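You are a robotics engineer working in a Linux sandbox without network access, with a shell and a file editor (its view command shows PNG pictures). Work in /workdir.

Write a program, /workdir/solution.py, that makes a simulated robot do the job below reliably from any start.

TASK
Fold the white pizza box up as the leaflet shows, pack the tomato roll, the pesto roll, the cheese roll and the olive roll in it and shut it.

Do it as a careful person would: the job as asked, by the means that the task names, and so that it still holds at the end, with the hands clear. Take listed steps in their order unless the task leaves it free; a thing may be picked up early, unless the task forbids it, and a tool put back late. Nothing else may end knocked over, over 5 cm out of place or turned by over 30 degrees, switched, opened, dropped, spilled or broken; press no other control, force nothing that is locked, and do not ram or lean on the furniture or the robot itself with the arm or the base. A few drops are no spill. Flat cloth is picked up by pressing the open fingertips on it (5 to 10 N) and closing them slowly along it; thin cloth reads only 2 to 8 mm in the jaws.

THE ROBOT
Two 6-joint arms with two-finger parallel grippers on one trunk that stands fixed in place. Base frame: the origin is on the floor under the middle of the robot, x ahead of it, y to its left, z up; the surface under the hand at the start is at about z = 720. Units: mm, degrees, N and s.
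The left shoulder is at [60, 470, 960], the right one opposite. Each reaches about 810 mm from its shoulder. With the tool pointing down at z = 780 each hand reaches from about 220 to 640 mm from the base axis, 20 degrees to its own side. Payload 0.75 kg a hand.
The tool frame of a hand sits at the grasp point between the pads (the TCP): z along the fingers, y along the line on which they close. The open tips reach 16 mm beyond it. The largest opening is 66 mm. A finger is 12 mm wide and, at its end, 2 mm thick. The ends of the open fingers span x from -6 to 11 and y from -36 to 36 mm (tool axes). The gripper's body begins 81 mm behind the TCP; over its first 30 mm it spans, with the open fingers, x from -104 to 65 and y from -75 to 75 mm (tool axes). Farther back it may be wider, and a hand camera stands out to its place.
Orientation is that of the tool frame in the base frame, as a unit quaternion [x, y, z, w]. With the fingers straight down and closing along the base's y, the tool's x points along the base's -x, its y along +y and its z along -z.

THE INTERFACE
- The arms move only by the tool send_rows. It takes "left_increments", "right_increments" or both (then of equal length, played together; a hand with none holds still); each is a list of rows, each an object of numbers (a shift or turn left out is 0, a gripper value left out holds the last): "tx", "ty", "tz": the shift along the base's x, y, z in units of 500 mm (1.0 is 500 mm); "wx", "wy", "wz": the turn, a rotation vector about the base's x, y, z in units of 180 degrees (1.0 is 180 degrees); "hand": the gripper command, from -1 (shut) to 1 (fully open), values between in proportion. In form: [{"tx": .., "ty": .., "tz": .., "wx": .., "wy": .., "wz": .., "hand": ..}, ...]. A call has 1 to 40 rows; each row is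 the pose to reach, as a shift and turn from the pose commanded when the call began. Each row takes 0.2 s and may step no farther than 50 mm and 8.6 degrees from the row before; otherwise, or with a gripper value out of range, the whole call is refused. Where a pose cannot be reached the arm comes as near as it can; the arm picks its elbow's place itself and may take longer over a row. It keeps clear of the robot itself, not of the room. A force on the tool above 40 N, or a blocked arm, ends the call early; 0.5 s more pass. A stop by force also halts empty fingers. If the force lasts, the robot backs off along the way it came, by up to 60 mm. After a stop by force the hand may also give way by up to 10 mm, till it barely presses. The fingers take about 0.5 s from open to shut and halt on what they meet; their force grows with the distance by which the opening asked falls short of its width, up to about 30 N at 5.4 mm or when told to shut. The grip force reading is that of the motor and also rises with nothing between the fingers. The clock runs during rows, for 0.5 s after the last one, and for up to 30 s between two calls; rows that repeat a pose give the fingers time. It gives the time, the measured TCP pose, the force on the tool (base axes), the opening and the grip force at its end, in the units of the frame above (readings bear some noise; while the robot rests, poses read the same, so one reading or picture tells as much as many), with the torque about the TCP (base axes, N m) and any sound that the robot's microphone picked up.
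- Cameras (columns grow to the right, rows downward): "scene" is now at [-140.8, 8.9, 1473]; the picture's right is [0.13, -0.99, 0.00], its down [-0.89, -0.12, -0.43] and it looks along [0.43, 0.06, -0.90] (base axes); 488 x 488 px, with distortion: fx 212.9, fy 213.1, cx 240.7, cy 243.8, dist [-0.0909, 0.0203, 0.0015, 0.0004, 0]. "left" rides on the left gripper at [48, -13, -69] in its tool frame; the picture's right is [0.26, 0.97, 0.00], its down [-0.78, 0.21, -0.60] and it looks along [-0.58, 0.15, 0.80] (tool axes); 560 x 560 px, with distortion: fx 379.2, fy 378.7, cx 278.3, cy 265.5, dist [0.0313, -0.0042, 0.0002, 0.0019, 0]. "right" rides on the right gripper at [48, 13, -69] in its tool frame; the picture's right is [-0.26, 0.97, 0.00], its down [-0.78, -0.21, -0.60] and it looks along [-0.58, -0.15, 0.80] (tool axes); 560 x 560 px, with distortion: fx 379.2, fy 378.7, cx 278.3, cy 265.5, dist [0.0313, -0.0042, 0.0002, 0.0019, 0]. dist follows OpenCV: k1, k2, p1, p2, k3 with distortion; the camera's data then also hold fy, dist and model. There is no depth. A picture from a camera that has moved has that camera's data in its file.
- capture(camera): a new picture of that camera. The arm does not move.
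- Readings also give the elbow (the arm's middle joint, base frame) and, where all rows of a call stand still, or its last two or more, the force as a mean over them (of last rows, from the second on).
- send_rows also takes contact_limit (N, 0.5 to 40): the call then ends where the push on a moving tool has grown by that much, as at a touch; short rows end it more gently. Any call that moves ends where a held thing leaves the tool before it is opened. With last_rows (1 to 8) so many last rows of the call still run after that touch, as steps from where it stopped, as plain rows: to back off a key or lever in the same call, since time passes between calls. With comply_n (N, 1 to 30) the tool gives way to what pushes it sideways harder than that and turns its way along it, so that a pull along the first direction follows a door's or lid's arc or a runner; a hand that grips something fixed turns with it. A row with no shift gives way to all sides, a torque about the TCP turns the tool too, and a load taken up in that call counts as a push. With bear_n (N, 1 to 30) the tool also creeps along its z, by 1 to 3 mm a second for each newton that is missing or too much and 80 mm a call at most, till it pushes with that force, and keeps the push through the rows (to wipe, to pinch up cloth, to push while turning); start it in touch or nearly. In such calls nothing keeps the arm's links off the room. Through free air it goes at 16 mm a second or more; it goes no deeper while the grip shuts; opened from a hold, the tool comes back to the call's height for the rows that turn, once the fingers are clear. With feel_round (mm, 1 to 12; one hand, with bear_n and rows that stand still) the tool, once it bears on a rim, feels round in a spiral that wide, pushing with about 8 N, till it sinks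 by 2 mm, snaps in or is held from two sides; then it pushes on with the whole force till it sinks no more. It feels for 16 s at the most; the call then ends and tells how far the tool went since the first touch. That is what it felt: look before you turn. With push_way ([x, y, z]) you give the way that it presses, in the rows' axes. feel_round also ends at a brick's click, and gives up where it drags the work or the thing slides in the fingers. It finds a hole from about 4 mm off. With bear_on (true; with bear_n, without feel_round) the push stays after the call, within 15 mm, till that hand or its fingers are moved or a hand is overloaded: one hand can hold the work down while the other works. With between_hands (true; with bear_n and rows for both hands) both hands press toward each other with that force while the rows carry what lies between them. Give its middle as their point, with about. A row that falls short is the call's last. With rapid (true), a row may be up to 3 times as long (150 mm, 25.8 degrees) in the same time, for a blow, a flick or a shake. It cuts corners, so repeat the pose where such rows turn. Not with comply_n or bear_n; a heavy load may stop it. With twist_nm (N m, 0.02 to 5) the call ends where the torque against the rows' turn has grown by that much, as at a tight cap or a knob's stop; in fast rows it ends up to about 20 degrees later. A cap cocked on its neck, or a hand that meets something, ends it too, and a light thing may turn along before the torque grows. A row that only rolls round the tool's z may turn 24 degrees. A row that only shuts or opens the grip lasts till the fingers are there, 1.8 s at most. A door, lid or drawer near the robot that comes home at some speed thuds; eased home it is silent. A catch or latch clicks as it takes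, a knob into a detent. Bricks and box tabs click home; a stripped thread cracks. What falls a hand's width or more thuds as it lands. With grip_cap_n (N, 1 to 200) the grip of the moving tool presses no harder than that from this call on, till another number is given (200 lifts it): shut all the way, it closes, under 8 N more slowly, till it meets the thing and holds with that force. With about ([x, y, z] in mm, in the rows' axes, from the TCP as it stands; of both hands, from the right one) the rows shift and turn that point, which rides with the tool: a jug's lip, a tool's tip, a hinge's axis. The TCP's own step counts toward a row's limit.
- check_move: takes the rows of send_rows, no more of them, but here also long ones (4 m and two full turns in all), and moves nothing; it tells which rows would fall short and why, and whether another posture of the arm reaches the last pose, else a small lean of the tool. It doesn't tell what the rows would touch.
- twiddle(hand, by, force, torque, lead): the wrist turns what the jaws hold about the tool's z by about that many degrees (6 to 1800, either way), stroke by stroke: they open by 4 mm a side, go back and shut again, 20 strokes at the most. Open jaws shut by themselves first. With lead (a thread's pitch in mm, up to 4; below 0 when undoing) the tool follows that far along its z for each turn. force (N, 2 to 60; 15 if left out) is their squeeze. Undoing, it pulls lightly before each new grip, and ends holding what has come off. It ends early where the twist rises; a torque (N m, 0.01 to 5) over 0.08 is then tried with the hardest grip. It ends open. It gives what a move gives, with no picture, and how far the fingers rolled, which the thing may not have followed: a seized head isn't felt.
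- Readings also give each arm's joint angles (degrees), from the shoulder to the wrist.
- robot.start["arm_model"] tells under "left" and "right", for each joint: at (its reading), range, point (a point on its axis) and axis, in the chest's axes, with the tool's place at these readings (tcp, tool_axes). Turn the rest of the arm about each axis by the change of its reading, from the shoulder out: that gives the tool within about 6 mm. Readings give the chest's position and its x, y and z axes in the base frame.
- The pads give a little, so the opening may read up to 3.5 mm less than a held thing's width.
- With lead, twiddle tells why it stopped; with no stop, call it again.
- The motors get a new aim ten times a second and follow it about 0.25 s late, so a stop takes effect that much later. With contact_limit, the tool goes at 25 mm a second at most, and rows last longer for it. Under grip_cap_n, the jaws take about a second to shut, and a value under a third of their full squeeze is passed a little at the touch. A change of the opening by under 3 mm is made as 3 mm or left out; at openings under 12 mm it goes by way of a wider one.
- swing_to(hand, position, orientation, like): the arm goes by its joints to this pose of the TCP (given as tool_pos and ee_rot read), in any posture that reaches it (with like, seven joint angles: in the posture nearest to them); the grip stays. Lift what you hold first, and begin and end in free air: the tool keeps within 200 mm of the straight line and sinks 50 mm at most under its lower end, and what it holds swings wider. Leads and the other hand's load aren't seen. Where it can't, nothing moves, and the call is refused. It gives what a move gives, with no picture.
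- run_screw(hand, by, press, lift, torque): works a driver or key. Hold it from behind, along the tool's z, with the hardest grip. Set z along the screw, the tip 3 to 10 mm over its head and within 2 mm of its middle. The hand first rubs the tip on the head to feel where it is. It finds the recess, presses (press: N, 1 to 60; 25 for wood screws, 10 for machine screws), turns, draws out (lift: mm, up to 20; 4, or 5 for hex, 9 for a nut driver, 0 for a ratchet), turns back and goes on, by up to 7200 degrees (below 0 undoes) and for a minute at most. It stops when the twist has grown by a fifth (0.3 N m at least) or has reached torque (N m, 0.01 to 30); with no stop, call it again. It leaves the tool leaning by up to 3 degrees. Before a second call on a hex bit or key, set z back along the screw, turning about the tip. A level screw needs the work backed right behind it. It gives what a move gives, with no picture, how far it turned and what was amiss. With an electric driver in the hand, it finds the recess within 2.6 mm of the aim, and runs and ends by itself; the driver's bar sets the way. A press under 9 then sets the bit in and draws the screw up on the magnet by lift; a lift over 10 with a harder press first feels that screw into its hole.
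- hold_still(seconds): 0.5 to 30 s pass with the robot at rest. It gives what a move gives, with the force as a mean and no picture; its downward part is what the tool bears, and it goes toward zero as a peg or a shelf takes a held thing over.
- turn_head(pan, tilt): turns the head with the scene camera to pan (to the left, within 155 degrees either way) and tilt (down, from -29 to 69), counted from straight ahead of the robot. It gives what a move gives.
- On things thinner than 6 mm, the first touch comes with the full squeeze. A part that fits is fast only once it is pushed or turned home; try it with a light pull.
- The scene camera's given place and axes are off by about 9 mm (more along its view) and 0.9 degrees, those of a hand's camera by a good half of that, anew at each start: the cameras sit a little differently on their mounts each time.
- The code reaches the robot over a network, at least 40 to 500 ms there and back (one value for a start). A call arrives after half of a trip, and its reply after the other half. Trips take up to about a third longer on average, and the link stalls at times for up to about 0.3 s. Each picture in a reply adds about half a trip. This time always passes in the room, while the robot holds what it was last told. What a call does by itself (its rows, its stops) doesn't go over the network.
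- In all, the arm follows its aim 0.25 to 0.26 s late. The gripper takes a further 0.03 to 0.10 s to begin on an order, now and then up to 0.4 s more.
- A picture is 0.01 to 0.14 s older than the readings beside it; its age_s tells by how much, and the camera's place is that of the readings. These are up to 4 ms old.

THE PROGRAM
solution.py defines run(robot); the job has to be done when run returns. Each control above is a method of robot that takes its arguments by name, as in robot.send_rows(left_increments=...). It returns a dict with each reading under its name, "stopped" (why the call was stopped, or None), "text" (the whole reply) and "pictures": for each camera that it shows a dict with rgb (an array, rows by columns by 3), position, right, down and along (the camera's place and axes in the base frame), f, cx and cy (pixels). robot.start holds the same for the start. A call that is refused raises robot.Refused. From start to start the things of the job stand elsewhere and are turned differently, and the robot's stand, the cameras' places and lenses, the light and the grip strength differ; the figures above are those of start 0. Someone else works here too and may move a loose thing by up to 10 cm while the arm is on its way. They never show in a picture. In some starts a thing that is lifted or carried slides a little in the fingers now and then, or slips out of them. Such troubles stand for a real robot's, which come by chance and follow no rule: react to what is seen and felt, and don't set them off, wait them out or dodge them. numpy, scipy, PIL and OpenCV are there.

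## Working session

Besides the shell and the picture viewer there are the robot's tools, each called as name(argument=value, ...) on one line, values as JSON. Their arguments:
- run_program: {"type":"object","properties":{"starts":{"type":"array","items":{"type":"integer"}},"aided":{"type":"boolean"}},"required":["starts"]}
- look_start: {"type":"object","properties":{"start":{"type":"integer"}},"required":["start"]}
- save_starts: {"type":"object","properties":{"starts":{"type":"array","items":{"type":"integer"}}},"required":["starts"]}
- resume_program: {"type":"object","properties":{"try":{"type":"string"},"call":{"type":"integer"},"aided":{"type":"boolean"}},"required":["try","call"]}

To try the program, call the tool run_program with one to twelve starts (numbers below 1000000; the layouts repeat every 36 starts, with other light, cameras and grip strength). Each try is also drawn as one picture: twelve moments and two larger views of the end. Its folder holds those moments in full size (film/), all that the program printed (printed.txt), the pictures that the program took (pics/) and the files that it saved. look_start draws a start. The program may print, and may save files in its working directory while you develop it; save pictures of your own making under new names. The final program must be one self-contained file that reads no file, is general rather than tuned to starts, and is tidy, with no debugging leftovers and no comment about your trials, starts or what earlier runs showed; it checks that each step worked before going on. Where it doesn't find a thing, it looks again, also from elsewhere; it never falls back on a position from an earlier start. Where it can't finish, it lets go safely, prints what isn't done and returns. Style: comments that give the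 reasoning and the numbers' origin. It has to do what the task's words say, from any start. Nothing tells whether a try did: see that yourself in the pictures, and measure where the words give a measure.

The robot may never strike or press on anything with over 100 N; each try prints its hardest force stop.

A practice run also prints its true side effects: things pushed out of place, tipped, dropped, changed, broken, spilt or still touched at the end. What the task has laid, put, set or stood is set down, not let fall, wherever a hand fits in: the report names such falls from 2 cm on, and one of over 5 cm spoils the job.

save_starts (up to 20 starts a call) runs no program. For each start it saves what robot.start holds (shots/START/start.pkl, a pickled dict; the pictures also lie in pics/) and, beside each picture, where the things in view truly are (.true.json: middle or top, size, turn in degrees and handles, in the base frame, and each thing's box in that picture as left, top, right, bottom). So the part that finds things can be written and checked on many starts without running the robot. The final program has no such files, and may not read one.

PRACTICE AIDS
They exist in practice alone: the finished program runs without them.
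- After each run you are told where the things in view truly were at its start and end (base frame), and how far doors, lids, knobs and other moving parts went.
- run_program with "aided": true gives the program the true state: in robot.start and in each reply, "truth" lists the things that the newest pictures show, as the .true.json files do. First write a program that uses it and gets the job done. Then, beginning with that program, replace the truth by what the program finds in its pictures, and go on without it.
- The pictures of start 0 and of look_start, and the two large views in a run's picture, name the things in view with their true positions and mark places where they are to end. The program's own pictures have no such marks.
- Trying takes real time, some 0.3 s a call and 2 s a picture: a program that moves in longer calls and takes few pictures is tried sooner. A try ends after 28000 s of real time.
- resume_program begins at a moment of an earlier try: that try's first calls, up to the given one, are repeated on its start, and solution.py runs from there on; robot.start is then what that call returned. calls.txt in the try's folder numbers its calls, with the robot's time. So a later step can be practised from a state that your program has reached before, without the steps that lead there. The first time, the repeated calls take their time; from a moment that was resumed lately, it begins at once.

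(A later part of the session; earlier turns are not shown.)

```bash
cd /workdir && cat src/e_job.py
```

```text
# ----------------------------------------------------------------------------------- the job

# To start a flap: mm behind its crease, degrees of tilt off the table, and the grip in N.
NIPS = ((12, 0.7, 15), (12, 0.3, 17), (10, 1.0, 13))
# The double front wall is a narrow wedge, and pulls the sides upright by their ears.
LOCKED = {'front wall': 90, 'wall top': 82, 'inner wall': 98,
          **{name: 89.5 for name in PANELS if name.endswith(('side', 'ear'))}}
UNROLLED = {'front wall': 50, 'wall top': 38, 'inner wall': 68}  # how it rests if its tabs won't hold
SHUT = {'back wall': 90, 'lid': 90, 'lid flap': 90}
SPRUNG = {'back wall': 52, 'lid': 52, 'lid flap': 70}  # how the creases rest if the lid won't hold
SLOTS = ((40, 38), (-40, 38), (40, -32), (-40, -32))  # (u, v) of the rolls in the box


class Job(Bench):
    """The folds. A crease springs back to three fifths of its deepest bend, 88 degrees at most."""

    attempt = 0  # counts the repeats of a stroke
    level = 0  # by how much the right hand's height reads too high at the front wall

    def fold(self, name, enough, work, stroke, *creases):
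        """Repeat a stroke until the crease is seen to rest at enough degrees."""
        for self.attempt in range(8):
            if self.box.angles[name] >= enough * (1 - 0.015 * self.attempt):
                return
            with suppress(Astray):
                self.slide(self.spot_for(work))
                stroke(name)
                self.look(self.left, name, *creases)
        if self.box.angles[name] < 0.85 * enough:
            raise GiveUp(f'the {name} does not stay folded')

    def expect(self, name, angle):
        self.box = self.box.but(angles={name: angle})

    def astride(self, name, way, tilt, out, height, gap, tip):
        """The hand across a crease on the table, tilted inward, with its inner (-1) or outer (1)
        fingertip so far out from the crease and so high over the table."""
        (origin, axes), (sense, along, lean) = self.box.crease(name), way
        return at(origin + axes @ [out, along, height - CARD / 2],
                  axes @ rx(lean) @ ry(-tilt) @ rz(-90 * sense) @ DOWN, tip * sense * gap)

    def nip(self, name):
        """Start a flat flap: one finger stands behind its crease, the other takes it by its cut
        edge, and the hand rocks up on the first."""
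        arm, angle, top = self.left, self.box.angles[name], 32
        # Both fingers hold by friction alone, so a repeat tries another balance between them.
        behind, clear, squeeze = NIPS[self.attempt % len(NIPS)]
        force = 20  # the joints' friction reads as up to 25 N more, and the robot stops at 40
        width, down = ray(angle) @ [PANELS[name].width, CARD / 2], -force * UP
        behind = min(behind, WIDE - width - 5)
        held, gap, shut = width + behind, min(WIDE, width + behind + 7), width - 5

        def standing(way, tilt, out, gap):
            return self.astride(name, way, tilt, out, CARD, gap, -1)

        def tip(which):
            origin, axes = self.box.crease(name)
            return (arm.tip(which * way[0]) - origin) @ axes

        def rock(tilts):
            return {arm: [(standing(way, tilt, out, held), shut, down) for tilt in tilts]}

        way = arm.choose(product((1, -1), (0, -15, -30, 30), [0]),
                         lambda w: [arm.above(standing(w, 0, -behind, gap), 24)]
                         + [standing(w, tilt, -behind, held) for tilt in np.linspace(0, top, 8)],
                         lambda w: abs(w[1]) / 15)
        self.land(arm, lambda: standing(way, 0, -behind, gap), gap, force)
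        # Rocking onto the outer finger shows at what tilt both of them bear.
        out, _, inner_height = tip(-1)
        self.go(arm, self.astride(name, way, -6, out + gap - 0.3, 0, gap, 1), push=down, degrees=3, rest=1)
        level = np.clip(np.degrees((tip(1)[2] - inner_height) / gap), -4.5, -1)
        # That finger would stick on the table, so it closes in a little above it. But its rounded
        # tip gets a full hold on the cut edge only when it has gone right down again.
        self.go(arm, standing(way, level + clear, out, gap), push=down, degrees=3, rest=1)
        self.go(arm, standing(way, level + clear, out, held), opening=shut, grip_cap_n=8, push=down, rest=4)
        out, held = tip(-1)[0], arm.gap
        self.play(rock([level - 0.7] * (3 if angle < 4 else 0) + [*span(level + clear, 2, 1.8)]))
        self.play(rock(span(2, top, 1.8)), grip_cap_n=squeeze)  # now the inner finger bears the whole push
        self.wait(2)
        gaps = np.linspace(arm.gap, min(WIDE, arm.gap + 12), 5)[1:]
        self.play({arm: [(standing(way, top, out, g), g, part * down)
                         for g, part in zip(gaps, (0.5, 0.2, 0, 0))]})
        self.go(arm, moved(arm.goal, 8 * UP), moved(arm.goal, 70 * UP), mm=12, free=True)

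    def sweep(self, name):
        """Get one finger under a started side and push it right over, to 158 degrees."""
        arm, start, width, goal = self.left, self.box.angles[name], PANELS[name].width, 158
        side = np.sign(PANELS[name].crease[0])

        def pose(way, angle, shift=(0, 0)):
            if angle <= 90:  # the finger's inner face bears on the flap's edge
                point = ray(angle) @ [width, CARD / 2], np.clip(width * ray(angle)[1] - 14, 4, width - 11.5)
            else:  # and then its end on the flap's face
                point = (width - 13) * ray(angle) + CARD / 2 * ray(angle - 90) + [0, CARD / 2]
            return self.astride(name, way, np.interp(angle, [90, 160], [-6, -8]), *np.add(point, shift), gap(angle), 1)

        def gap(angle):
            return np.interp(angle, [30, 90], [56, 40])

        def waypoint(angle, share=1):
            out, up = (np.interp(angle, [start, start + 25, 100, 140], [0, 2, 4, 8]) * ray(angle + 90)
                       - np.interp(angle, [40, 60, 80, 110, 130], [2, 1, 4, 4, 0]) * ray(angle))
            return pose(way, angle), gap(angle), share * self.box.crease(name)[1] @ [out, 0, up]

        # The side pushes back with up to 15 N. The nearer to the holding hand that push passes,
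        # the less it turns the blank.
        self.hold(self.right, np.clip(-2 * self.box.spot[2] - 30 * side, -60, 40 - 32 * side), -135, force=16)
        way = arm.choose(product((1, -1), side * np.arange(-65, 11, 15), -side * np.array([0, 12, 24])),
                         lambda w: [pose(w, a) for a in np.linspace(start, goal, 8)],
                         lambda w: side * w[1] / 2 + abs(w[2]) / 6)
        self.hover(arm, lambda: pose(way, start, (8, 75)), gap(start))
        self.go(arm, pose(way, start, (8, 0)), free=True)
        self.go(arm, pose(way, start), push=waypoint(start)[2], mm=4)
        self.play({arm: [waypoint(angle) for angle in span(start, goal, 5)]})
        self.wait(14)  # the crease creeps while it is held
        self.play({arm: [waypoint(angle, (angle - 112) / (goal - 112)) for angle in span(goal, 112, 11)]})
        self.go(arm, pose(way, 90, (12, 3)), pose(way, 90, (12, 67)), mm=12, free=True)
        self.expect(name, 86)
        for end in ('front', 'back'):  # they have met the front and back walls, and bent back a little
            self.expect(name.replace('side', end + ' ear'), -10)

    def bend(self, name, grip, goal, aims, away=None):
        """Pinch a raised flap grip mm from its crease and turn it to goal degrees and back.

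        The hand comes from away, or else from the flap's end; aim is its angle to that end.
        """
        arm, start, rest = self.left, self.box.angles[name], min(88, 0.6 * goal)

        def pose(way, angle):
            (sense, aim), (origin, axes) = way, self.box.crease(name)
            axes = axes @ ry(-angle)
            if away is not None:
                aim *= np.sign(away @ axes[:, 1])
            return at(origin + grip * axes[:, 0], axes @ rz(aim) @ [[0, 0, -1], [-sense, 0, 0], [0, sense, 0]])

        def back(way, angle):
            return -50 * pose(way, angle)[1][:, 2] if away is None else away

        way = arm.choose(product((1, -1), aims),
                         lambda w: [moved(pose(w, start), back(w, start))]
                         + [pose(w, angle) for angle in np.linspace(start, goal, 12)]
                         + [moved(pose(w, rest), back(w, rest))], lambda w: abs(w[1] - aims[0]) / 2)
        self.pinch(arm, lambda: pose(way, start), back(way, start))
        self.go(arm, *(pose(way, angle) for angle in span(start, goal, 6)), mm=30, rest=1)
        self.wait(6)
        self.go(arm, *(pose(way, angle) for angle in span(goal, rest, 6)), mm=30)
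        self.grip(arm, 22, rest=1)
        self.go(arm, moved(arm.goal, back(way, rest)), free=True)
        self.expect(name, rest)

    def get_ready(self):
        self.survey_box()
        self.survey_board()
        for arm in self.arms:
            self.calibrate(arm)
            self.park(arm)
        self.find_table_edge()

    def board_reach(self):
        """How far the board reaches from its middle along y."""
        return 100 * abs(ray(self.board[2])).sum()

    def make_room(self):
        self.look_at_board()
        if self.board[1] + self.board_reach() > BOARD_LIMIT + 10:
            x = max(np.clip(self.board[0], 380, 405), self.edge + 100)
            self.slide_board(np.array([x, BOARD_LIMIT - self.board_reach(), self.board[2]]))
        self.park(self.right)

    def raise_sides(self):
        self.look(self.left)
        for side in ('far', 'near'):
            name = side + ' side'
            self.fold(name, 10, 'start ' + name, self.nip)
            self.fold(name, 83, name, self.sweep, side + ' front ear', side + ' back ear')
            self.withdraw(self.right)

    def turn_in_ears(self):
        def stroke(name):
            # The right hand holds the far corner of the inner wall for the near ears, and so on.
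            self.hold(self.right, 70 if 'near' in name else -55, -175, 30)
            self.bend(name, 42, 158, (90, 80, 100, 70, 110), 65 * UP)

        for side, end in product(('near', 'far'), ('front', 'back')):
            self.fold(f'{side} {end} ear', 82, 'ears', stroke)
        self.withdraw(self.right)

    def start_inner_wall(self):
        self.fold('inner wall', 11, 'ears', self.nip)
        self.slide(self.spot_for('front wall'))
        self.park(self.left)
        self.calibrate(self.right)  # now that the box is near it

    def roll_front(self):
        """Lift the front wall from below, roll it over the ears and pinch it together."""
        arm, bent = self.right, self.box.angles['inner wall']

        def face(wall, top, inner, distance):
            return outer_face(-1, (51.1, 6.9, distance), (wall, top, inner))

        def press(wall, top, inner, distance, gap, push, below=0):
            return face(wall, top, inner, distance) - [0, below], 40, gap, push

        def straddle(top, inner, distance, height, force):
            """The rear finger on the inner wall, the front one against the front wall."""
            point = face(88, top, inner, distance)
            return point, bearing(point - [-97, height]), np.hypot(*(point - [-97, height])), (0, -force)

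        def waypoints(way, steps):
            spin, side_lean = way
            return [(self.across(np.add(point, [0, self.level]), spin, lean, side_lean * max(0, 1 - lean / 46), gap),
                     gap, rz(self.box.spot[2]) @ [0, *push]) for point, lean, gap, push in steps]

        # Each step: the rear fingertip's (v, z), the lean, the opening and the push along (v, z).
        edge = face(0, 0, bent, 49.5)
        under = min(edge[1] - 3, 9)
        lift = [(edge - [12, under], 40, 0, (0, 0)), (edge - [-4, under], 40, 0, (0, 0))]
        lift += [press(wall, 6, bent + 10, 42, 0, ray(55 - wall), share * under)
                 for wall, share in ((8, 1), (16, 1), (25, 0.9), (35, 0.7), (45, 0.4))]
        lift += [press(58, 6, bent + 10, 36, 0, (1, -1)), press(72, 6, bent + 10, 25, 10, (2, -2.5)),
                 press(82, 6, bent + 8, 17, 20, (2, -4)), press(89, 6, bent + 6, 15, 30, (1.5, -4))]
        over = [press(90, 25, 35, 13, 34, (2.5, -6)), press(90, 50, 35, 13, 34, (0, -9)),
                press(90, 70, 35, 13, 34, (-1.5, -11))]
        # Of two creases the one with more torque gives way. That has to be the wall top's, so once
        # it is started the finger backs up to a shorter lever. It gets past the ears only while the
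        # front wall stands between 87 and 91 degrees, so the wall is rocked through that range.
        crease = [press(90, 55, 25, 13, 28, (0, -2)), press(90, 50, 20, 9, 22, (1, -1)),
                  press(90, 65, 30, 9, 25, (1, -9))]
        crease += [press(wall, 88, 35, 9, 32, (0, -16)) for wall in (90, 96, 80, 94, 86)]
        tuck = [straddle(90, 25, 16, 27, 5), straddle(94, 35, 24, 25, 4), straddle(95, 46, 32, 21, 3),
                straddle(95, 54, 40, 14, 3), ((-66, 12), 0, 30, (0, -2))]

        self.hold(self.left, -5, 54)
        way = arm.choose(product((0, 180), (0, 10, 20)),
                         lambda w: [pose for pose, *_ in waypoints(w, lift + over + tuck)], lambda w: w[1] / 3)
        # The lever needs the height more exactly than the camera gives it.
        self.land(arm, lambda: self.across((-112, CARD + 1), way[0], 40), 0, 3)
        self.level = np.clip(arm.tip()[2] - TABLE - CARD - 1, -5, 5)
        self.go(arm, self.across((-140, 45), way[0], 40), free=True)
        self.hover(arm, lambda: moved(waypoints(way, lift)[0][0], 60 * UP), 0)
        self.go(arm, waypoints(way, lift)[0][0], free=True)
        self.trace(arm, waypoints(way, lift[1:]))
        self.trace(arm, waypoints(way, over), mm=3)
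        for _ in range(3):
            self.trace(arm, waypoints(way, crease), mm=1.5)
            if not self.trace(arm, waypoints(way, tuck))['stopped']:  # else it has jammed on the ears
                break
        for gap, height in ((26, 11), (20, 10), (14, 9), (0, 8)):
            middle = -95.5 + max(gap, 10) / 2, height + self.level
            self.go(arm, self.across(middle, way[0], 0, way[1]), opening=gap, rest=2)
        self.box = self.box.but(angles=LOCKED)
        return way

    def seat_front(self, way):
        """Work the inner wall's tabs to their slots, from a pinch low on the double wall."""
        arm = self.right
        for cap in (6, 2.5):
            self.grip(arm, 0, cap, rest=5)
        for cap in (200, 5):
            self.grip(arm, 0, cap, rest=3)
            for lean in (-3, -6, 0):
                self.go(arm, self.across((-90.5, 8 + self.level), way[0], lean, way[1]), push=-4 * UP, rest=2)
        self.grip(arm, 18, rest=3)
        self.rise(arm)

    def press_front(self):
        arm = self.right
        spin = arm.choose((90, -90), lambda k: [self.across((-87, 55), k)])
        self.land(arm, lambda: self.across((-87, 55), spin), 60, 4)
        for force in (10, 18):
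            self.go(arm, self.across((-87, 53), spin), push=-force * UP, rest=2)
< truncated lines 274-287 >
...t()
                for arm in self.arms:
                    self.withdraw(arm)
                if self.clicks:
                    self.look(self.left)
                    break
                self.look(self.left, 'front wall', 'inner wall', or_else=UNROLLED)
                if self.box.angles['front wall'] < 80:
                    break
        if self.box.angles['front wall'] < 80:
            raise GiveUp('the front wall does not lock')
        self.box = self.box.but(angles=LOCKED)

    def lift_lid(self, name):
        """Get under the lid's started flap and raise the back wall, which then rests a third up."""
        arm, bent = self.left, self.box.angles['lid flap']
        start = self.box.angles[name]

        def face(wall, lid, flap, distance):
            return outer_face(1, (51, 178, distance), (wall, lid, flap))

        edge = face(start, 0, bent, 41.5)
        under = min(edge[1] - 3, 9)
        steps = [(edge + [12, -under], 40), (edge + [-5, -under], 40)]
        steps += [(face(wall, min(wall, 8), bent + 2, distance) - [0, share * under], np.interp(wall, [10, 50], [40, 55]))
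                  for wall, share, distance in ((4, 1, 38), (10, 1, 38), (18, 1, 38), (28, 0.8, 38), (38, 0.5, 38),
                                                (48, 0.2, 34), (58, 0, 26), (68, 0, 14), (78, 0, 1), (86, 0, 1), (92, 0, 1))
                  if wall > start]

        def poses(spin):
            return [self.across(point, spin, -lean) for point, lean in steps]

        self.take_front()
        spin = arm.choose((0, 180), poses)
        self.hover(arm, lambda: moved(poses(spin)[0], 70 * UP), 0)
        self.go(arm, poses(spin)[0], free=True)
        self.go(arm, poses(spin)[1], mm=5)
        self.go(arm, *poses(spin)[2:], mm=12)
        self.wait(6)
        self.go(arm, *(moved(arm.goal, rz(self.box.spot[2]) @ [0, v, z]) for v, z in ((60, 10), (130, 5), (170, 5))))
        self.expect(name, 34)

    def raise_back(self):
        self.fold('lid flap', 10, 'front wall', self.nip)
        self.fold('back wall', 24, 'back wall', self.lift_lid, 'lid', 'lid flap')

    def fold_lid_flaps(self):
        def wing(name):
            self.take_front()
            self.bend(name, 33, 164, (60, 65), 75 * self.box.crease('lid flap')[1][:, 0])
            self.expect('lid flap', 0)  # the hand has brushed it back

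        def flap(name):
            self.take_front()
            self.look(self.left, name, 'back wall')
            self.bend(name, 16, 130, (0, 15, -15, 30, -30))

        for name in ('far wing', 'near wing'):
            self.fold(name, 84, name, wing, 'back wall')
        self.fold('lid flap', 70, 'rolls', flap)
        self.park(self.left)
        self.withdraw(self.right)

    def rolls_in(self, view, spot, reach, height):
        """The middle of the underside of each roll that lies on a surface of this height."""
        def surface(top):
            on_board, in_box = ((abs((top[:2] - where[:2]) @ rz(where[2])[:2, :2]) < BOARD_HALF).all()
                                for where in (self.board, self.box.spot))
            return BOARD_HEIGHT if on_board else CARD if in_box else 0

        tops = find_rolls(view, place(spot, [0, 0, height + ROLL_HEIGHT]), reach, 0.31 if height else 0.4)
        return [top - ROLL_HEIGHT * UP for _, top in tops if surface(top) == height]

    def packed_rolls(self):
        self.look(self.right)
        return self.rolls_in(self.shoot(self.right), self.box.spot, 150, CARD)

    def loose_rolls(self):
        """The rolls on the table, else those on the board; sought farther afield if there are none."""
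        def found(view, spot, reach):
            return self.rolls_in(view, spot, reach, 0) + self.rolls_in(view, spot, reach, BOARD_HEIGHT)

        rolls = found(self.look_at_board(), self.board, 260)
        for spot in (self.board, (self.board + self.box.spot) / 2):
            for view in self.views(self.right, place(spot, [0, 0, 0]), 0 if rolls else 3):
                rolls = rolls or found(view, spot, 320)
        return rolls

    def move_roll(self, source, slot, others):
        """Carry a roll to (u, v) in the box, past the other rolls; tells if it was set down."""
        arm, target = self.right, place(self.box.spot, [*slot, CARD + 1])
        rim = np.array([[*ROLL_RADIUS * ray(k), ROLL_HEIGHT] for k in range(0, 360, 15)])
        solid = np.vstack([self.box.cloud(1), board_edges(self.board)[0] + BOARD_HEIGHT / 2 * UP]
                          + [other + rim for other in others])
        solid = solid[solid[:, 2] > TABLE + CARD + 3]

        def around(point, heading, lean, height=0):
            """The hand round a roll, its lower corner 3.5 mm above the roll's underside."""
            axes = rz(arm.heading(point) + heading) @ ry(-lean) @ DOWN
            sink = 8.5 - 6 * ray(lean)[1]
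            return at(point + (12 + height) * UP + axes[:, 2] * sink / ray(lean)[0], axes)

        @cache
        def cramp(end, heading, lean):
            """How awkward a grasp is at the source (0) or the target (1), and how near to things."""
            position, axes = pose = around((source, target)[end], heading, lean)
            apart = solid - (position + OPEN_HAND @ axes.T)[:, None]
            room = np.hypot(*apart[apart[..., 2] > -2][:, :2].T).min(initial=12)
            return arm.strain([pose, moved(pose, 65 * UP)]) + abs(heading) / 10 + (12 - room) ** 2

        # The hand keeps its lean on the way, so that the roll stays level.
        spins = range(-150, 151, 10)
        heading, lean = min(product(range(-90, 91, 10), range(0, 36, 5)),
                            key=lambda w: cramp(1, *w) + min(cramp(0, k, w[1]) for k in spins) + w[1] / 3)
        over_box = around(target, heading, lean, 62)
        spin = arm.choose(spins, lambda k: line(around(source, k, lean, 54), over_box, 40, 15),
                          lambda k: cramp(0, k, lean))
        self.move_to(arm, around(source, spin, lean, 65))
        for reach in (25, 10):  # it may be moved while the hand is on its way
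            near = [top for _, top in find_rolls(self.shoot(arm), source + ROLL_HEIGHT * UP, 60)
                    if np.hypot(*(top - source)[:2]) < reach]
            if not near:
                self.rise(arm, 40)
                raise Astray
            source = near[0] - ROLL_HEIGHT * UP
            self.go(arm, around(source, spin, lean, 25), free=True)
        self.feel_down(arm, around(source, spin, lean, 7.5))
        self.go(arm, around(source, spin, lean), mm=5, free=True)
        # Dough keeps a dent from 7 N on, and the grip overshoots a little as it touches.
        self.grip(arm, 0, 3.5, rest=6)
        carry = ((around(source, spin, lean, TABLE + 66 - source[2]), 15), (over_box, 20),
                 (around(target, heading, lean, 12), 15), (around(target, heading, lean), 4))
        for pose, mm in carry:
            if arm.gap > ROLL_RADIUS * 1.5:
                self.go(arm, pose, mm=mm, free=mm > 4, carrying=True, grip_cap_n=5)
        set_down = arm.gap > ROLL_RADIUS * 1.5
        self.grip(arm, 62, 3.5)
        self.rise(arm)
        return set_down

    def pack(self):
        set_down, tries = [], 0  # (u, v) of the rolls that were set down in the box

        def in_box(roll):
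            return ((roll - place(self.box.spot, [0, 0, 0])) @ rz(self.box.spot[2]))[:2]

        for _ in range(12):
            packed = self.packed_rolls()
            # A roll that has slipped and fallen into the box is taken up again and set down.
            packed.sort(key=lambda roll: -min((np.hypot(*(in_box(roll) - spot)) for spot in set_down), default=0))
            tries = tries + 1 if len(packed) > len(set_down) else 0
            if tries > 2:
                set_down = list(map(in_box, packed))
            fallen = len(packed) > len(set_down)
            rolls = packed if fallen else (self.loose_rolls() if len(packed) < len(ROLLS) else [])
            if not rolls:
                break
            others = packed[1:] if fallen else packed + rolls[1:]

            def crowding(slot):
                return sum(max(0, 66 - np.hypot(*(in_box(roll) - slot))) for roll in others)

            slot = min((np.add(slot, shift) for slot in SLOTS for shift in product((0, -10, 10), repeat=2)),
                       key=crowding)
            with suppress(Astray):
                if self.move_roll(rolls[0], slot, others):
                    set_down.append(slot)
        if len(packed) < len(ROLLS):
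            raise GiveUp(f'only {len(packed)} of the rolls are in the box')

    def close_lid(self):
        """The left hand pushes the lid over; the right one holds the box, then guides the flap in."""
        left, right, bent, lead = self.left, self.right, max(self.box.angles['lid'], 0), 0
        start = self.box.angles['back wall'] + bent

        def face(angle, distance):  # the back wall turns until it is upright, and then the lid
            return outer_face(1, (51, distance), (min(angle - bent, 90), max(angle - 90, bent)))

        def brace(angle):
            """One finger presses the lid near its crease, the other backs the back wall."""
            v, z = [95.5, 35] - face(angle, 50)
            return face(angle, 50) + [0, lead], bearing([v, -z]), np.hypot(v, z)

        def pushing(spin, point, lean, gap):
            return self.across(point, spin, -lean, gap=-gap), gap, NO_PUSH

        def horn(point, corner=-1):
            """The right hand with the upper (1) or lower (-1) corner of its fingers' ends at (v, z)."""
            return self.across(point - corner * 6 * ray(42), horn_spin, 42)

        def on_flap(angle, flap):
            """On the flap's outside, 25 mm from its crease or else just over the front wall."""
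            root, point = (outer_face(1, (51, 178, d), (90, angle - 90, flap)) for d in (1, 25))
            return horn(point + (root - point) * max(0, 67 - point[1]) / (root[1] - point[1]), 1)

        def lower(*angles, guided=False):
            """The soft wrist trails by up to 10 mm under the creases' load, so it is led by that."""
            nonlocal lead
            for angle in angles:
                guide = {right: [(on_flap(angle - 2, 101), 40, NO_PUSH)]} if guided else {}
                if self.play({left: [pushing(spin, *brace(angle))], **guide})['stopped']:
                    raise Astray  # the lid has jammed, and forcing it would unfold its flap
                miss = TABLE + face(angle, 50)[1] - left.tip(-ray(spin)[0])[2]
                lead = np.clip(lead + 0.7 * miss, -14, 3)

        # Once the lid's own crease is broken, only a push close to it brings the back wall along.
        lever = 166 if bent < 25 else 45
        steps = [(face(start, lever) + 25 * ray(start - 90) + [25, 0], 50, 0),
                 (face(start, lever) + 8 * ray(start - 90), 50, 0), (face(start + 8, lever), 50, 0)]
        steps += [(face(angle, min(distance, lever)), lean, gap) for angle, distance, lean, gap in (
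            (52, 166, 50, 0), (62, 160, 50, 0), (72, 150, 50, 0), (84, 135, 50, 0), (96, 118, 50, 0),
            (108, 95, 50, 25), (120, 70, 46, 50), (132, 53, 42, 66), (144, 50, 40, 66), (155, 50, 38, 62))
            if angle > start + 8]
        horn_spin = right.choose((90, -90), lambda k: [self.across((-86, z), k, 42) for z in (58, 110)])
        self.land(right, lambda: horn([-91, 54]), 40, 8)
        spin = left.choose((0, 180), lambda k: [pushing(k, *step)[0] for step in steps + [brace(180)]])
        first, behind = pushing(spin, *steps[0])[0], rz(self.box.spot[2]) @ [0, 30, 0]
        self.move_to(left, moved(first, behind + 130 * UP), 0)
        self.go(left, moved(first, behind + 10 * UP), first, free=True)
        with suppress(Astray):
            if self.trace(left, [pushing(spin, *step) for step in steps[1:]], mm=10)['stopped']:
                raise Astray
            self.go(right, horn([-91, 64]), horn([-135, 76]), mm=8)
            lower(156, 158, 160, 160)
            # The flap rests short of a right angle, and needs 7 degrees more than one to clear the wall.
            flaps = np.linspace(max(self.box.angles['lid flap'] - 30, 30), 101, 8)
            self.go(right, moved(on_flap(158, flaps[0]), -0.6 * behind), free=True)
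            self.go(right, *(on_flap(158, flap) for flap in flaps), mm=6)
            lower(160, 162, 164, 166, 168, 170, 172, 173, guided=True)
            self.go(right, horn([-115, 66]), mm=8)
            lower(175, 177, 179)
            # On its way onto the lid the hand also tips in a flap that has landed on the wall.
            self.go(right, horn([-115, 76]), horn([-74, 70]), mm=8)
            self.go(right, horn([-74, 53]), mm=4)
            self.go(right, right.goal, push=-8 * UP, rest=2)
            self.wait(10)
        # The hands leave on ways that would also clear a lid that springs up again.
        self.box = self.box.but(angles=SPRUNG)
        self.rise(left, 110)
        self.park(left)
        self.go(right, *(moved(right.goal, v * behind + z * UP) for v, z in ((-0.2, 13), (-2.5, 57))), mm=6)
        self.park(right)

    def shut(self):
        for _ in range(4):
            with suppress(Astray):
                self.slide(self.spot_for('rolls'))
                self.look(self.left, 'back wall', 'lid', 'lid flap')
                self.close_lid()
                # Open or shut, the box has much the same outline; but the rolls show only in an
                # open one. The round print on the lid may pass for one of them.
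                middle = place(self.box.spot, [0, 0, CARD + ROLL_HEIGHT])
                if not any(len(find_rolls(view, middle, 130)) > 1 for view in self.views(self.right, middle, 2)):
                    self.box = self.box.but(angles=SHUT)
                self.look(self.left, 'lid', 'back wall', 'lid flap')
            if self.box.angles['back wall'] + self.box.angles['lid'] > 172:
                return
        raise GiveUp('the lid does not stay shut')

    def put_board_back(self):
        if self.board_home is None:
            return
        clear = self.board_home[1] + self.board_reach() + 130
        if self.box.spot[1] < clear:
            self.slide(np.array([self.box.spot[0], clear + 10, self.box.spot[2]]))
        self.park(self.left)
        self.slide_board(self.board_home)

    def steps(self):
        return (self.get_ready, self.make_room, self.raise_sides, self.turn_in_ears, self.start_inner_wall,
                self.lock_front, self.raise_back, self.fold_lid_flaps, self.pack, self.shut, self.put_board_back)


def run(robot):
    job = Job(robot)
    try:
        for step in job.steps():
            step()
        print('The box is folded, packed and shut.')
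    except (GiveUp, Astray, robot.Refused) as reason:
        print(f'Not done, from "{step.__name__.replace("_", " ")}" on: {reason}')
    for arm in job.arms:
        with suppress(GiveUp, robot.Refused):
            job.withdraw(arm)
```

```bash
cd /workdir && sed -n 268,292p src/e_job.py; cat src/d_bench.py
```

```text
    def press_front(self):
        arm = self.right
        spin = arm.choose((90, -90), lambda k: [self.across((-87, 55), k)])
        self.land(arm, lambda: self.across((-87, 55), spin), 60, 4)
        for force in (10, 18):
            self.go(arm, self.across((-87, 53), spin), push=-force * UP, rest=2)
        self.rise(arm, 50)

    def lock_front(self):
        """The tabs click as they take."""
        self.clicks, way = 0, None
        for _ in range(5):
            with suppress(Astray):
                if way is None:
                    self.slide(self.spot_for('front wall'))
                    way = self.roll_front()
                else:
                    self.pinch(self.right, lambda: self.across((-90.5, 8), way[0], 0, way[1]), 70 * UP)
                self.seat_front(way)
                self.press_front()
                for arm in self.arms:
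                    self.withdraw(arm)
                if self.clicks:
                    self.look(self.left)
                    break


# -------------------------------------------------------------------- looking, holding, moving

# Where the box lies for each piece of work: there both hands reach it, and stay clear of each
# other, of the robot's platform and of the leaflet. The third number is how far inside the
# table's near edge its middle has to be, for the fingers to have the table under them.
SPOTS = {'start far side': (385, 225, 75), 'far side': (385, 225, 75),
         'start near side': (445, 230, 172), 'near side': (425, 230, 75),
         'ears': (412, 258, 75), 'front wall': (392, 78, 75), 'back wall': (420, 40, 75),
         'far wing': (385, 20, 50), 'near wing': (460, 20, 75), 'rolls': (420, 12, 100)}
PARKED = {side: (shoulder + [280, 0, 60], DOWN) for side, shoulder in SHOULDER.items()}
BOARD_LIMIT = -160  # at those spots the blank and the right hand need the table down to this y


class Bench(Rig):
    """The arms, and what they know of the things on the table."""

    def __init__(self, robot):
        super().__init__(robot)
        self.box, self.board = Box((430, 200, 0)), np.array([430, -150, 0.0])  # first guesses
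        self.edge = 0  # the x of the table's near edge
        self.board_home = None  # where the board stood, once it has been moved
        for arm in self.arms:
            arm.lens = View(robot.start['pictures'][arm.side], arm)  # to foresee what it would show
        self.wall_grip = None  # (spin, side lean) while the right hand pinches the front wall

    def obstacles(self):
        rolls = np.mgrid[-90:91:30, -90:91:30, 32:33].reshape(3, -1).T
        return np.vstack([self.box.cloud(), place(self.board, rolls)])

    def spot_for(self, work):
        x, y, inside = SPOTS[work]
        return np.array([max(x, self.edge + inside), y, 0])

    def make_way(self, arm, way):
        """Park the other hand if it is idle and would be close to this one at these joint angles."""
        if not arm.other.at_work() and any(arm.apart(q) < 15 for q in way if q is not None):
            self.travel(arm.other, PARKED[arm.other.side], self.obstacles(), WIDE)

    def move_to(self, arm, pose, opening=WIDE):
        for _ in range(3):
            self.make_way(arm, self.route(arm, pose, self.obstacles()))
            self.travel(arm, pose, self.obstacles(), opening)
            if np.linalg.norm(arm.pose()[0] - pose[0]) < 30:
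                return
            self.rise(arm, 40)
        raise GiveUp(f'the {arm.side} hand does not get to {pose[0].round()}')

    def park(self, arm):
        self.move_to(arm, PARKED[arm.side])

    def rise(self, arm, height=70):
        arm.goal = arm.pose()[0], arm.goal[1]
        self.make_way(arm, [inverse(arm.side, moved(arm.goal, z * UP), arm.q) for z in (0, height)])
        self.go(arm, moved(arm.goal, height * UP), free=True)

    def shoot(self, arm):
        return View(self.robot.capture(camera=arm.side)['pictures'][arm.side], arm)

    def viewpoints(self, arm, target):
        """Poses from which the hand's camera faces target: the easiest, then ever other ones."""
        obstacles, poses, costs = self.obstacles(), [], []
        margin = 40 if arm.other.at_work() else 0  # the robot itself keeps up to 30 mm between its arms
        for heading, pitch, distance in product(range(-90, 91, 30), range(-25, 36, 15),
                                                (270, 330, 400, 480, 570, 680)):
            axes = rz(arm.heading(target) + heading) @ ry(pitch) @ DOWN
            position = target - axes @ (arm.mount[0] + arm.mount[1][:, 2] * distance)
            # The leaflet stands at the table's far side, so the hand keeps to the near half.
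            if position[0] < 480 and np.linalg.norm(obstacles - position, axis=1).min() > 90:
                poses.append((position, axes))
                costs.append(arm.strain(poses[-1:], margin) + abs(heading) / 6 + abs(pitch - 5) / 3
                             + abs(distance - 330) / 8)
        unlike = np.full(len(poses), 60.0)
        while poses and min(costs) < np.inf:
            best = int(np.argmin(costs - unlike))
            yield poses[best]
            costs[best] = np.inf
            turns = [np.linalg.norm(rotvec(axes @ poses[best][1].T)) for _, axes in poses]
            unlike = np.minimum(unlike, turns)

    def view_from(self, arm, pose):
        with suppress(GiveUp):  # a picture from as near as the hand gets may do as well
            self.move_to(arm, pose)
        return self.shoot(arm)

    def views(self, arm, target, count):
        return (self.view_from(arm, pose) for pose in islice(self.viewpoints(arm, target), count))

    def head_views(self):
        for arm in self.arms:
            self.withdraw(arm)
        for pan in (None, 0, 30, -30):
            if pan is not None:
                self.robot.turn_head(pan=pan, tilt=60)
            yield View(self.robot.capture(camera='scene')['pictures']['scene'])

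    def survey_box(self):
        """Find the box roughly, with the head's camera."""
        box = self.box.but((430, 200, 0))
        for view in self.head_views():
            score, spot = view.search(view.white, view.box_edges(box), box.spot, 260, range(-60, 61, 4), 11)
            if score > 0.35:
                self.box = box.but(view.fit(box.but(spot), reaches=(3, 2))[0].spot)
                return
        raise GiveUp('the box is not to be seen')

    def survey_board(self):
        best = 0, None
        for view in self.head_views():
            best = max(best, find_board(view, (430, -150), 240), key=lambda b: b[0])
            if best[0] > 0.55:  # other things score up to 0.5
                break
        self.board = best[1]

    def find_table_edge(self):
        """The nearest line along y from which on the head's picture is a third brighter."""
        view = View(self.robot.capture(camera='scene')['pictures']['scene'])
        # That camera is off by up to 25 mm on the table; the box, whose spot is known, shows by how much.
        seen = view.search(view.white, view.box_edges(self.box), self.box.spot, 44, range(-4, 5, 2), 4)[1]
        off = np.clip(seen[0] - self.box.spot[0], -25, 25)
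        grid, rgb = view.from_above(np.array([420 + off, 200, TABLE]), 400, 4)
        brightness, x = np.log(rgb[..., 0] + 10), grid[:-3, 0, 0] + 6 - off
        rise = np.median(brightness[3:] - brightness[:-3], 1)
        self.edge = x[(rise > 0.3) & (x < self.box.spot[0] - 80) & (x < 400)].max(initial=0)

    def calibrate(self, arm):
        """Find an arm's errors from seven pictures of the card that lies flat.

        An error at the waist turns all that an arm sees alike. It shows only when the right arm
        is brought to agree with the left one about the box's spot, and then for both of them.
        """
        # The joints read up to a few degrees wrong, the wrist's most. The camera sits some
        # millimetres off on its mount, most along its view, and half a degree askew.
        usual = np.array([1, 1, 1, 3, 3, 3, 4, 4, 7, 0.5, 0.5, 0.5])
        doubt = np.array([40, 40, 10] if arm is self.left else [2, 2, 0.4])

        def misses(x):
            errors, spot, left_waist = x[:12], x[12:15], x[15]
            swing, shoulder = self.left.errors[0] - left_waist, SHOULDER['left'] * [1, 1, 0]
            known = shoulder + rz(swing) @ (self.box.spot - shoulder) + swing * UP
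            return np.concatenate([errors / usual, (spot - known) / doubt, [left_waist]] + [
                0.5 * ((view.pixels(place(spot, points), view.corrected(errors)) - pixels) * normals).sum(1)
                for view, points, pixels, normals in seen])

        for _ in range(3):
            seen, x = [], np.r_[arm.errors, self.box.spot, self.left.errors[0]]
            for view in self.views(arm, place(self.box.spot, [0, -20, 0]), 7):
                arm.lens.open |= view.open  # only the fingers are dark in every picture
                view.camera, box = view.corrected(x[:12]), self.box.but(x[12:15])
                view.align(box)
                box, (points, pixels, normals), counts = view.fit(box, (), (20, 10, 5, 3), 3, 15)
                flat = points[:, 2] < TABLE + CARD + 1
                if flat.sum() > 40 and counts[0].sum() > 0.5 * counts[1].sum():
                    points = (points - place(box.spot, [0, 0, 0])) @ rz(box.spot[2])
                    seen.append((view, points[flat], pixels[flat], normals[flat]))
                    x = least_squares(misses, x, max_nfev=8).x
            if len(seen) >= 4 and np.percentile(abs(misses(x)), 90) < 2 and abs(misses(x)[12:15]).max() < 8:
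                self.left.errors[0] = x[15]
                arm.errors, self.box = x[:12], self.box.but(x[12:15])
                for each in self.arms:
                    each.goal = forward(each.side, each.aim + each.errors[:6])
                return
            # The pictures disagree: the box has been moved between them.
            self.survey_box() if arm is self.left else self.look(self.left)
        raise GiveUp(f'the {arm.side} camera does not show the box clearly')

    def look(self, arm, *creases, or_else=None):
        """Measure the box's spot and these creases with a hand's camera; the first has to show.

        The creases may also have the angles or_else, instead of those expected.
        """
        def vagueness(pose):
            arm.lens.camera = pose[0] + pose[1] @ arm.mount[0], pose[1] @ arm.mount[1]
            return arm.lens.vagueness(self.box, creases[:1])

        for _ in range(2):
            middle, crease = (self.box.crease(name)[0] for name in ('floor', (creases + ('floor',))[0]))
            poses = list(islice(self.viewpoints(arm, 0.3 * middle + 0.7 * crease), 12))
            # The easier viewpoints come first, and get a start of 8 % each.
            for k in np.argsort([vagueness(pose) * 1.08 ** k for k, pose in enumerate(poses)])[:3]:
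                view = self.view_from(arm, poses[k])
                guesses = [self.box, self.box.but(angles=or_else)] if or_else else [self.box]
                for reach in (20, 130):
                    share, box = max((view.locate(guess, creases, reach) for guess in guesses), key=lambda b: b[0])
                    if share > 0.6:
                        self.box = box
                        return
            self.survey_box()
        raise GiveUp(f'the {(creases + ("box",))[0]} is not to be seen')

    def look_at_board(self):
        """One clear picture of the board will do, or two dim ones that agree."""
        spots = []
        for _ in range(3):
            for view in self.views(self.right, place(self.board, [0, 0, BOARD_HEIGHT]), 3):
                score, spot = find_board(view, self.board, 140)
                if score > 0.55 or score > 0.35 and any(np.hypot(*(spot - old)[:2]) < 15 for old in spots):
                    self.board = spot
                    return view
                spots.append(spot)
            self.survey_board()
        raise GiveUp('the board is not to be seen')

    def hover(self, arm, pose_of, opening):
        """Come to pose_of(), and see from there that the box is still where it was."""
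        self.move_to(arm, pose_of(), opening)
        box, _, (found, sought) = self.shoot(arm).fit(self.box, (), (14, 7, 4), 4)
        if found.sum() > max(15, 0.4 * sought.sum()):
            self.box = self.box.but(box.spot)
        elif sought.sum() > 20:
            before = self.box.spot
            self.look(arm)
            if np.hypot(*(self.box.spot - before)[:2]) > 10:
                raise Astray
            self.move_to(arm, pose_of(), opening)

    def land(self, arm, pose_of, opening, force):
        """Set the fingers down on the box at pose_of() and press with that force."""
        self.hover(arm, lambda: moved(arm.above(pose_of(), 24), 45 * UP), opening)
        self.go(arm, arm.above(pose_of(), 24), free=True)
        self.touch_down(arm, pose_of(), force)

    def feel_down(self, arm, pose):
        """Lower the fingers to 9 mm under the rolls' tops; one in their way gets 5 N at most."""
        self.go(arm, pose, mm=5, free=True)
        if arm.pose()[0][2] > pose[0][2] + 5:
            self.rise(arm)
            raise Astray

    def touch_down(self, arm, pose, force):
        self.go(arm, arm.above(pose, 7), mm=8, free=True)
        self.go(arm, pose, push=-2 * UP, mm=4)
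        # The push counts from the height at which the fingers have come to rest.
        self.go(arm, moved(pose, (arm.pose()[0] - pose[0]) * UP), push=-force * UP, rest=1)

    def pinning(self, arm, point):
        """The pose that pins the card down at a point, leaning out of the other hand's way."""
        def pose(way):
            return leaning(point, arm.heading(point) + way[0], way[1])

        return pose(arm.choose(product((0, -25, 25), range(0, 43, 3)),
                               lambda w: [arm.above(pose(w), 24), pose(w)],
                               lambda w: abs(w[0]) + abs(w[1] - 35) / 2))

    def hold(self, arm, u, v, opening=WIDE, force=10):
        if arm.push.any():
            if np.linalg.norm(arm.tip() - place(self.box.spot, [u, v, CARD])) < 15:
                return
            self.rise(arm)
        self.land(arm, lambda: self.pinning(arm, place(self.box.spot, [u, v, CARD])), opening, force)

    def withdraw(self, arm):
        """Let go of the box and get out of the way."""
        if arm is self.right:
            self.wall_grip = None
        if arm.opening == 0:
            self.grip(arm, 30, rest=1)
        if arm.at_work():
            self.rise(arm)
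        self.park(arm)

    def across(self, point, spin, lean=0, side_lean=0, gap=0, spot=None):
        """The hand over the box's middle line, with its body leaning toward the front by lean.

        With a spin of 0 or 180 it closes along v, and a gap puts the rear fingertip (below 0,
        the front one) on the point (v, z); with 90 or -90 it closes along u.
        """
        spot = self.box.spot if spot is None else spot
        axes = rz(spot[2]) @ rx(lean) @ ry(-side_lean) @ rz(spin) @ DOWN
        return at(place(spot, [0, *point]), axes, gap * ray(spin)[0])

    def slide(self, spot):
        """Bring the box to a spot. It can be turned only by a wall, and else keeps its yaw."""
        angles = self.box.angles
        for attempt in range(5):
            off, shut = self.box.spot - spot, angles['lid'] > 75
            by_wall = angles['far side'] > 70 and max(spot[0], self.box.spot[0]) < 485 and not shut
            if np.hypot(*off[:2]) < 10 + 3 * attempt and (abs(off[2]) < 3 + attempt or not by_wall):
                return
            with suppress(Astray):
                if not by_wall:
                    self.drag_box(spot, [0, 45, 54] if shut else [0, 40, CARD], 7 + attempt)
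                elif angles['front wall'] > 80:
                    self.carry_by_front(spot)
                else:
                    self.carry_by_side(spot)
                self.look(self.left)
        raise GiveUp('the box does not slide')

    def drag(self, arm, start, end, force, mm):
        """Fingers grip better than the table does, so what they press on comes along."""
        shift = (end[0] - start[0]) * [1, 1, 0]
        pull = 0.4 * shift / max(np.linalg.norm(shift), 1)
        self.go(arm, moved(end, arm.goal[0] - start[0]), mm=mm, push=force * (pull - UP))
        self.rise(arm)

    def drag_box(self, goal, point, force):
        def pose(spin):
            return at(place(self.box.spot, point), rz(self.box.spot[2] + spin) @ DOWN)

        def shift():
            return np.append(goal[:2] - self.box.spot[:2], 0)

        arm = self.left
        self.withdraw(self.right)
        spin = arm.choose(range(0, 360, 30), lambda k: [arm.above(pose(k), 24), pose(k), moved(pose(k), shift())])
        self.land(arm, lambda: pose(spin), WIDE, force)
        self.drag(arm, pose(spin), moved(pose(spin), shift()), force, 10)
        self.box = self.box.but(self.box.spot + shift())

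    def carry_by_side(self, spot):
        def pose(where, way):
            out, spin, v, lean = way
            axes = rz(where[2]) @ ry(4 * out) @ rx(lean) @ rz(spin) @ DOWN
            return at(place(where, [101 * out, v, 28]), axes)

        arm = self.left
        self.withdraw(self.right)
        sides = [out for out, name in ((-1, 'near side'), (1, 'far side')) if self.box.angles[name] > 70]
        way = arm.choose(product(sides, (90, -90), (-60, 0, 60), range(-30, 31, 15)),
                         lambda w: [pose(where, w) for where in np.linspace(self.box.spot, spot, 3)],
                         lambda w: abs(w[3]) + abs(w[2]) / 20)
        self.pinch(arm, lambda: pose(self.box.spot, way), 70 * UP)
        self.go(arm, pose(spot, way), degrees=4, rest=1)
        self.box = self.box.but(spot)
        self.grip(arm, 30, rest=1)
        self.rise(arm)

    def pinch(self, arm, pose_of, away):
        """Shut the fingers on upright card at pose_of(), coming from away."""
        self.hover(arm, lambda: moved(pose_of(), away), 44)
        self.go(arm, pose_of(), free=True)
        self.grip(arm, 0)

    def take_front(self):
        """Pinch the double front wall, in a way that reaches all the spots for the lid's folds."""
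        def pose(way, spot=None):
            return self.across((-90.5, 34), way[0], 0, way[1], spot=spot)

        if not self.wall_grip:
            spots = self.box.spot, self.spot_for('far wing'), self.spot_for('near wing')
            way = self.right.choose(product((0, 180), range(0, 31, 10)),
                                    lambda w: [pose(w, spot) for spot in spots],
                                    lambda w: w[1] / 5)
            self.pinch(self.right, lambda: pose(way), 70 * UP)
            self.wall_grip = way

    def carry_by_front(self, spot):
        self.take_front()
        spin, side_lean = self.wall_grip
        self.go(self.right, self.across((-90.5, 33.5), spin, 0, side_lean, spot=spot), mm=12, degrees=4, rest=1)
        self.box = self.box.but(spot)

    def slide_board(self, goal):
        for attempt in range(7):
            view = self.look_at_board()
            if np.hypot(*(self.board - goal)[:2]) < 14 + 3 * attempt:
                return
            with suppress(Astray):
                self.drag_board(goal, view, min(10 + 2 * attempt, 16))
        raise GiveUp('the board does not slide')

    def drag_board(self, goal, view, force):
        """Drag the board to a spot, with the shut fingers pressed on it between the rolls."""
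        arm, middle = self.right, place(self.board, [0, 0, BOARD_HEIGHT])
        shift = 1.04 * np.append((goal - self.board)[:2], 0)  # the fingers creep by that much
        tops = [top for _, top in find_rolls(view, middle + ROLL_HEIGHT * UP, 140)]
        # The board swings round till its middle trails the fingers, and that is how it is steered.
        spin, heading = ((goal - self.board)[2] + 45) % 90 - 45, arm.heading(middle + shift / 2)
        steering = rz(bearing(shift) - spin)
        ahead = middle + 30 * steering[:, 0]

        def lean_at(point):
            return arm.choose(range(0, 41, 5), lambda k: [leaning(point + [10, 10, z], heading, k) for z in (0, 80)],
                              lambda k: k / 2)

        lean, last_lean = lean_at(ahead), lean_at(ahead + shift)

        def crowding(point):
            fingers = point[:2] - np.outer([0, ROLL_HEIGHT * np.tan(np.radians(lean))], ray(heading))
            return sum(max(0, ROLL_RADIUS + 22 - np.hypot(*(top[:2] - fingers).T).min()) for top in tops)

        point = min(place(self.board, np.mgrid[-60:61:3, -60:61:3, 12:13].reshape(3, -1).T),
                    key=lambda p: 20 * crowding(p) + abs((p - ahead) @ steering) @ [1, 4, 0])
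        pose = leaning(point, heading, lean)
        self.move_to(arm, moved(pose, 80 * UP))
        for height in (65, 30):  # the board or a roll may be moved while the hand is on its way
            self.go(arm, arm.above(pose, height), free=True)
            tops = [top for _, top in find_rolls(self.shoot(arm), point + ROLL_HEIGHT * UP, 110)]
            if crowding(point) > 10:
                self.rise(arm)
                raise Astray
        self.grip(arm, 0)
        self.feel_down(arm, arm.above(pose, 11))
        if self.board_home is None:
            self.board_home = self.board
        self.touch_down(arm, pose, force)
        self.drag(arm, pose, leaning(point + shift, heading + spin, last_lean), force, 8)
        self.board = self.board + shift
```

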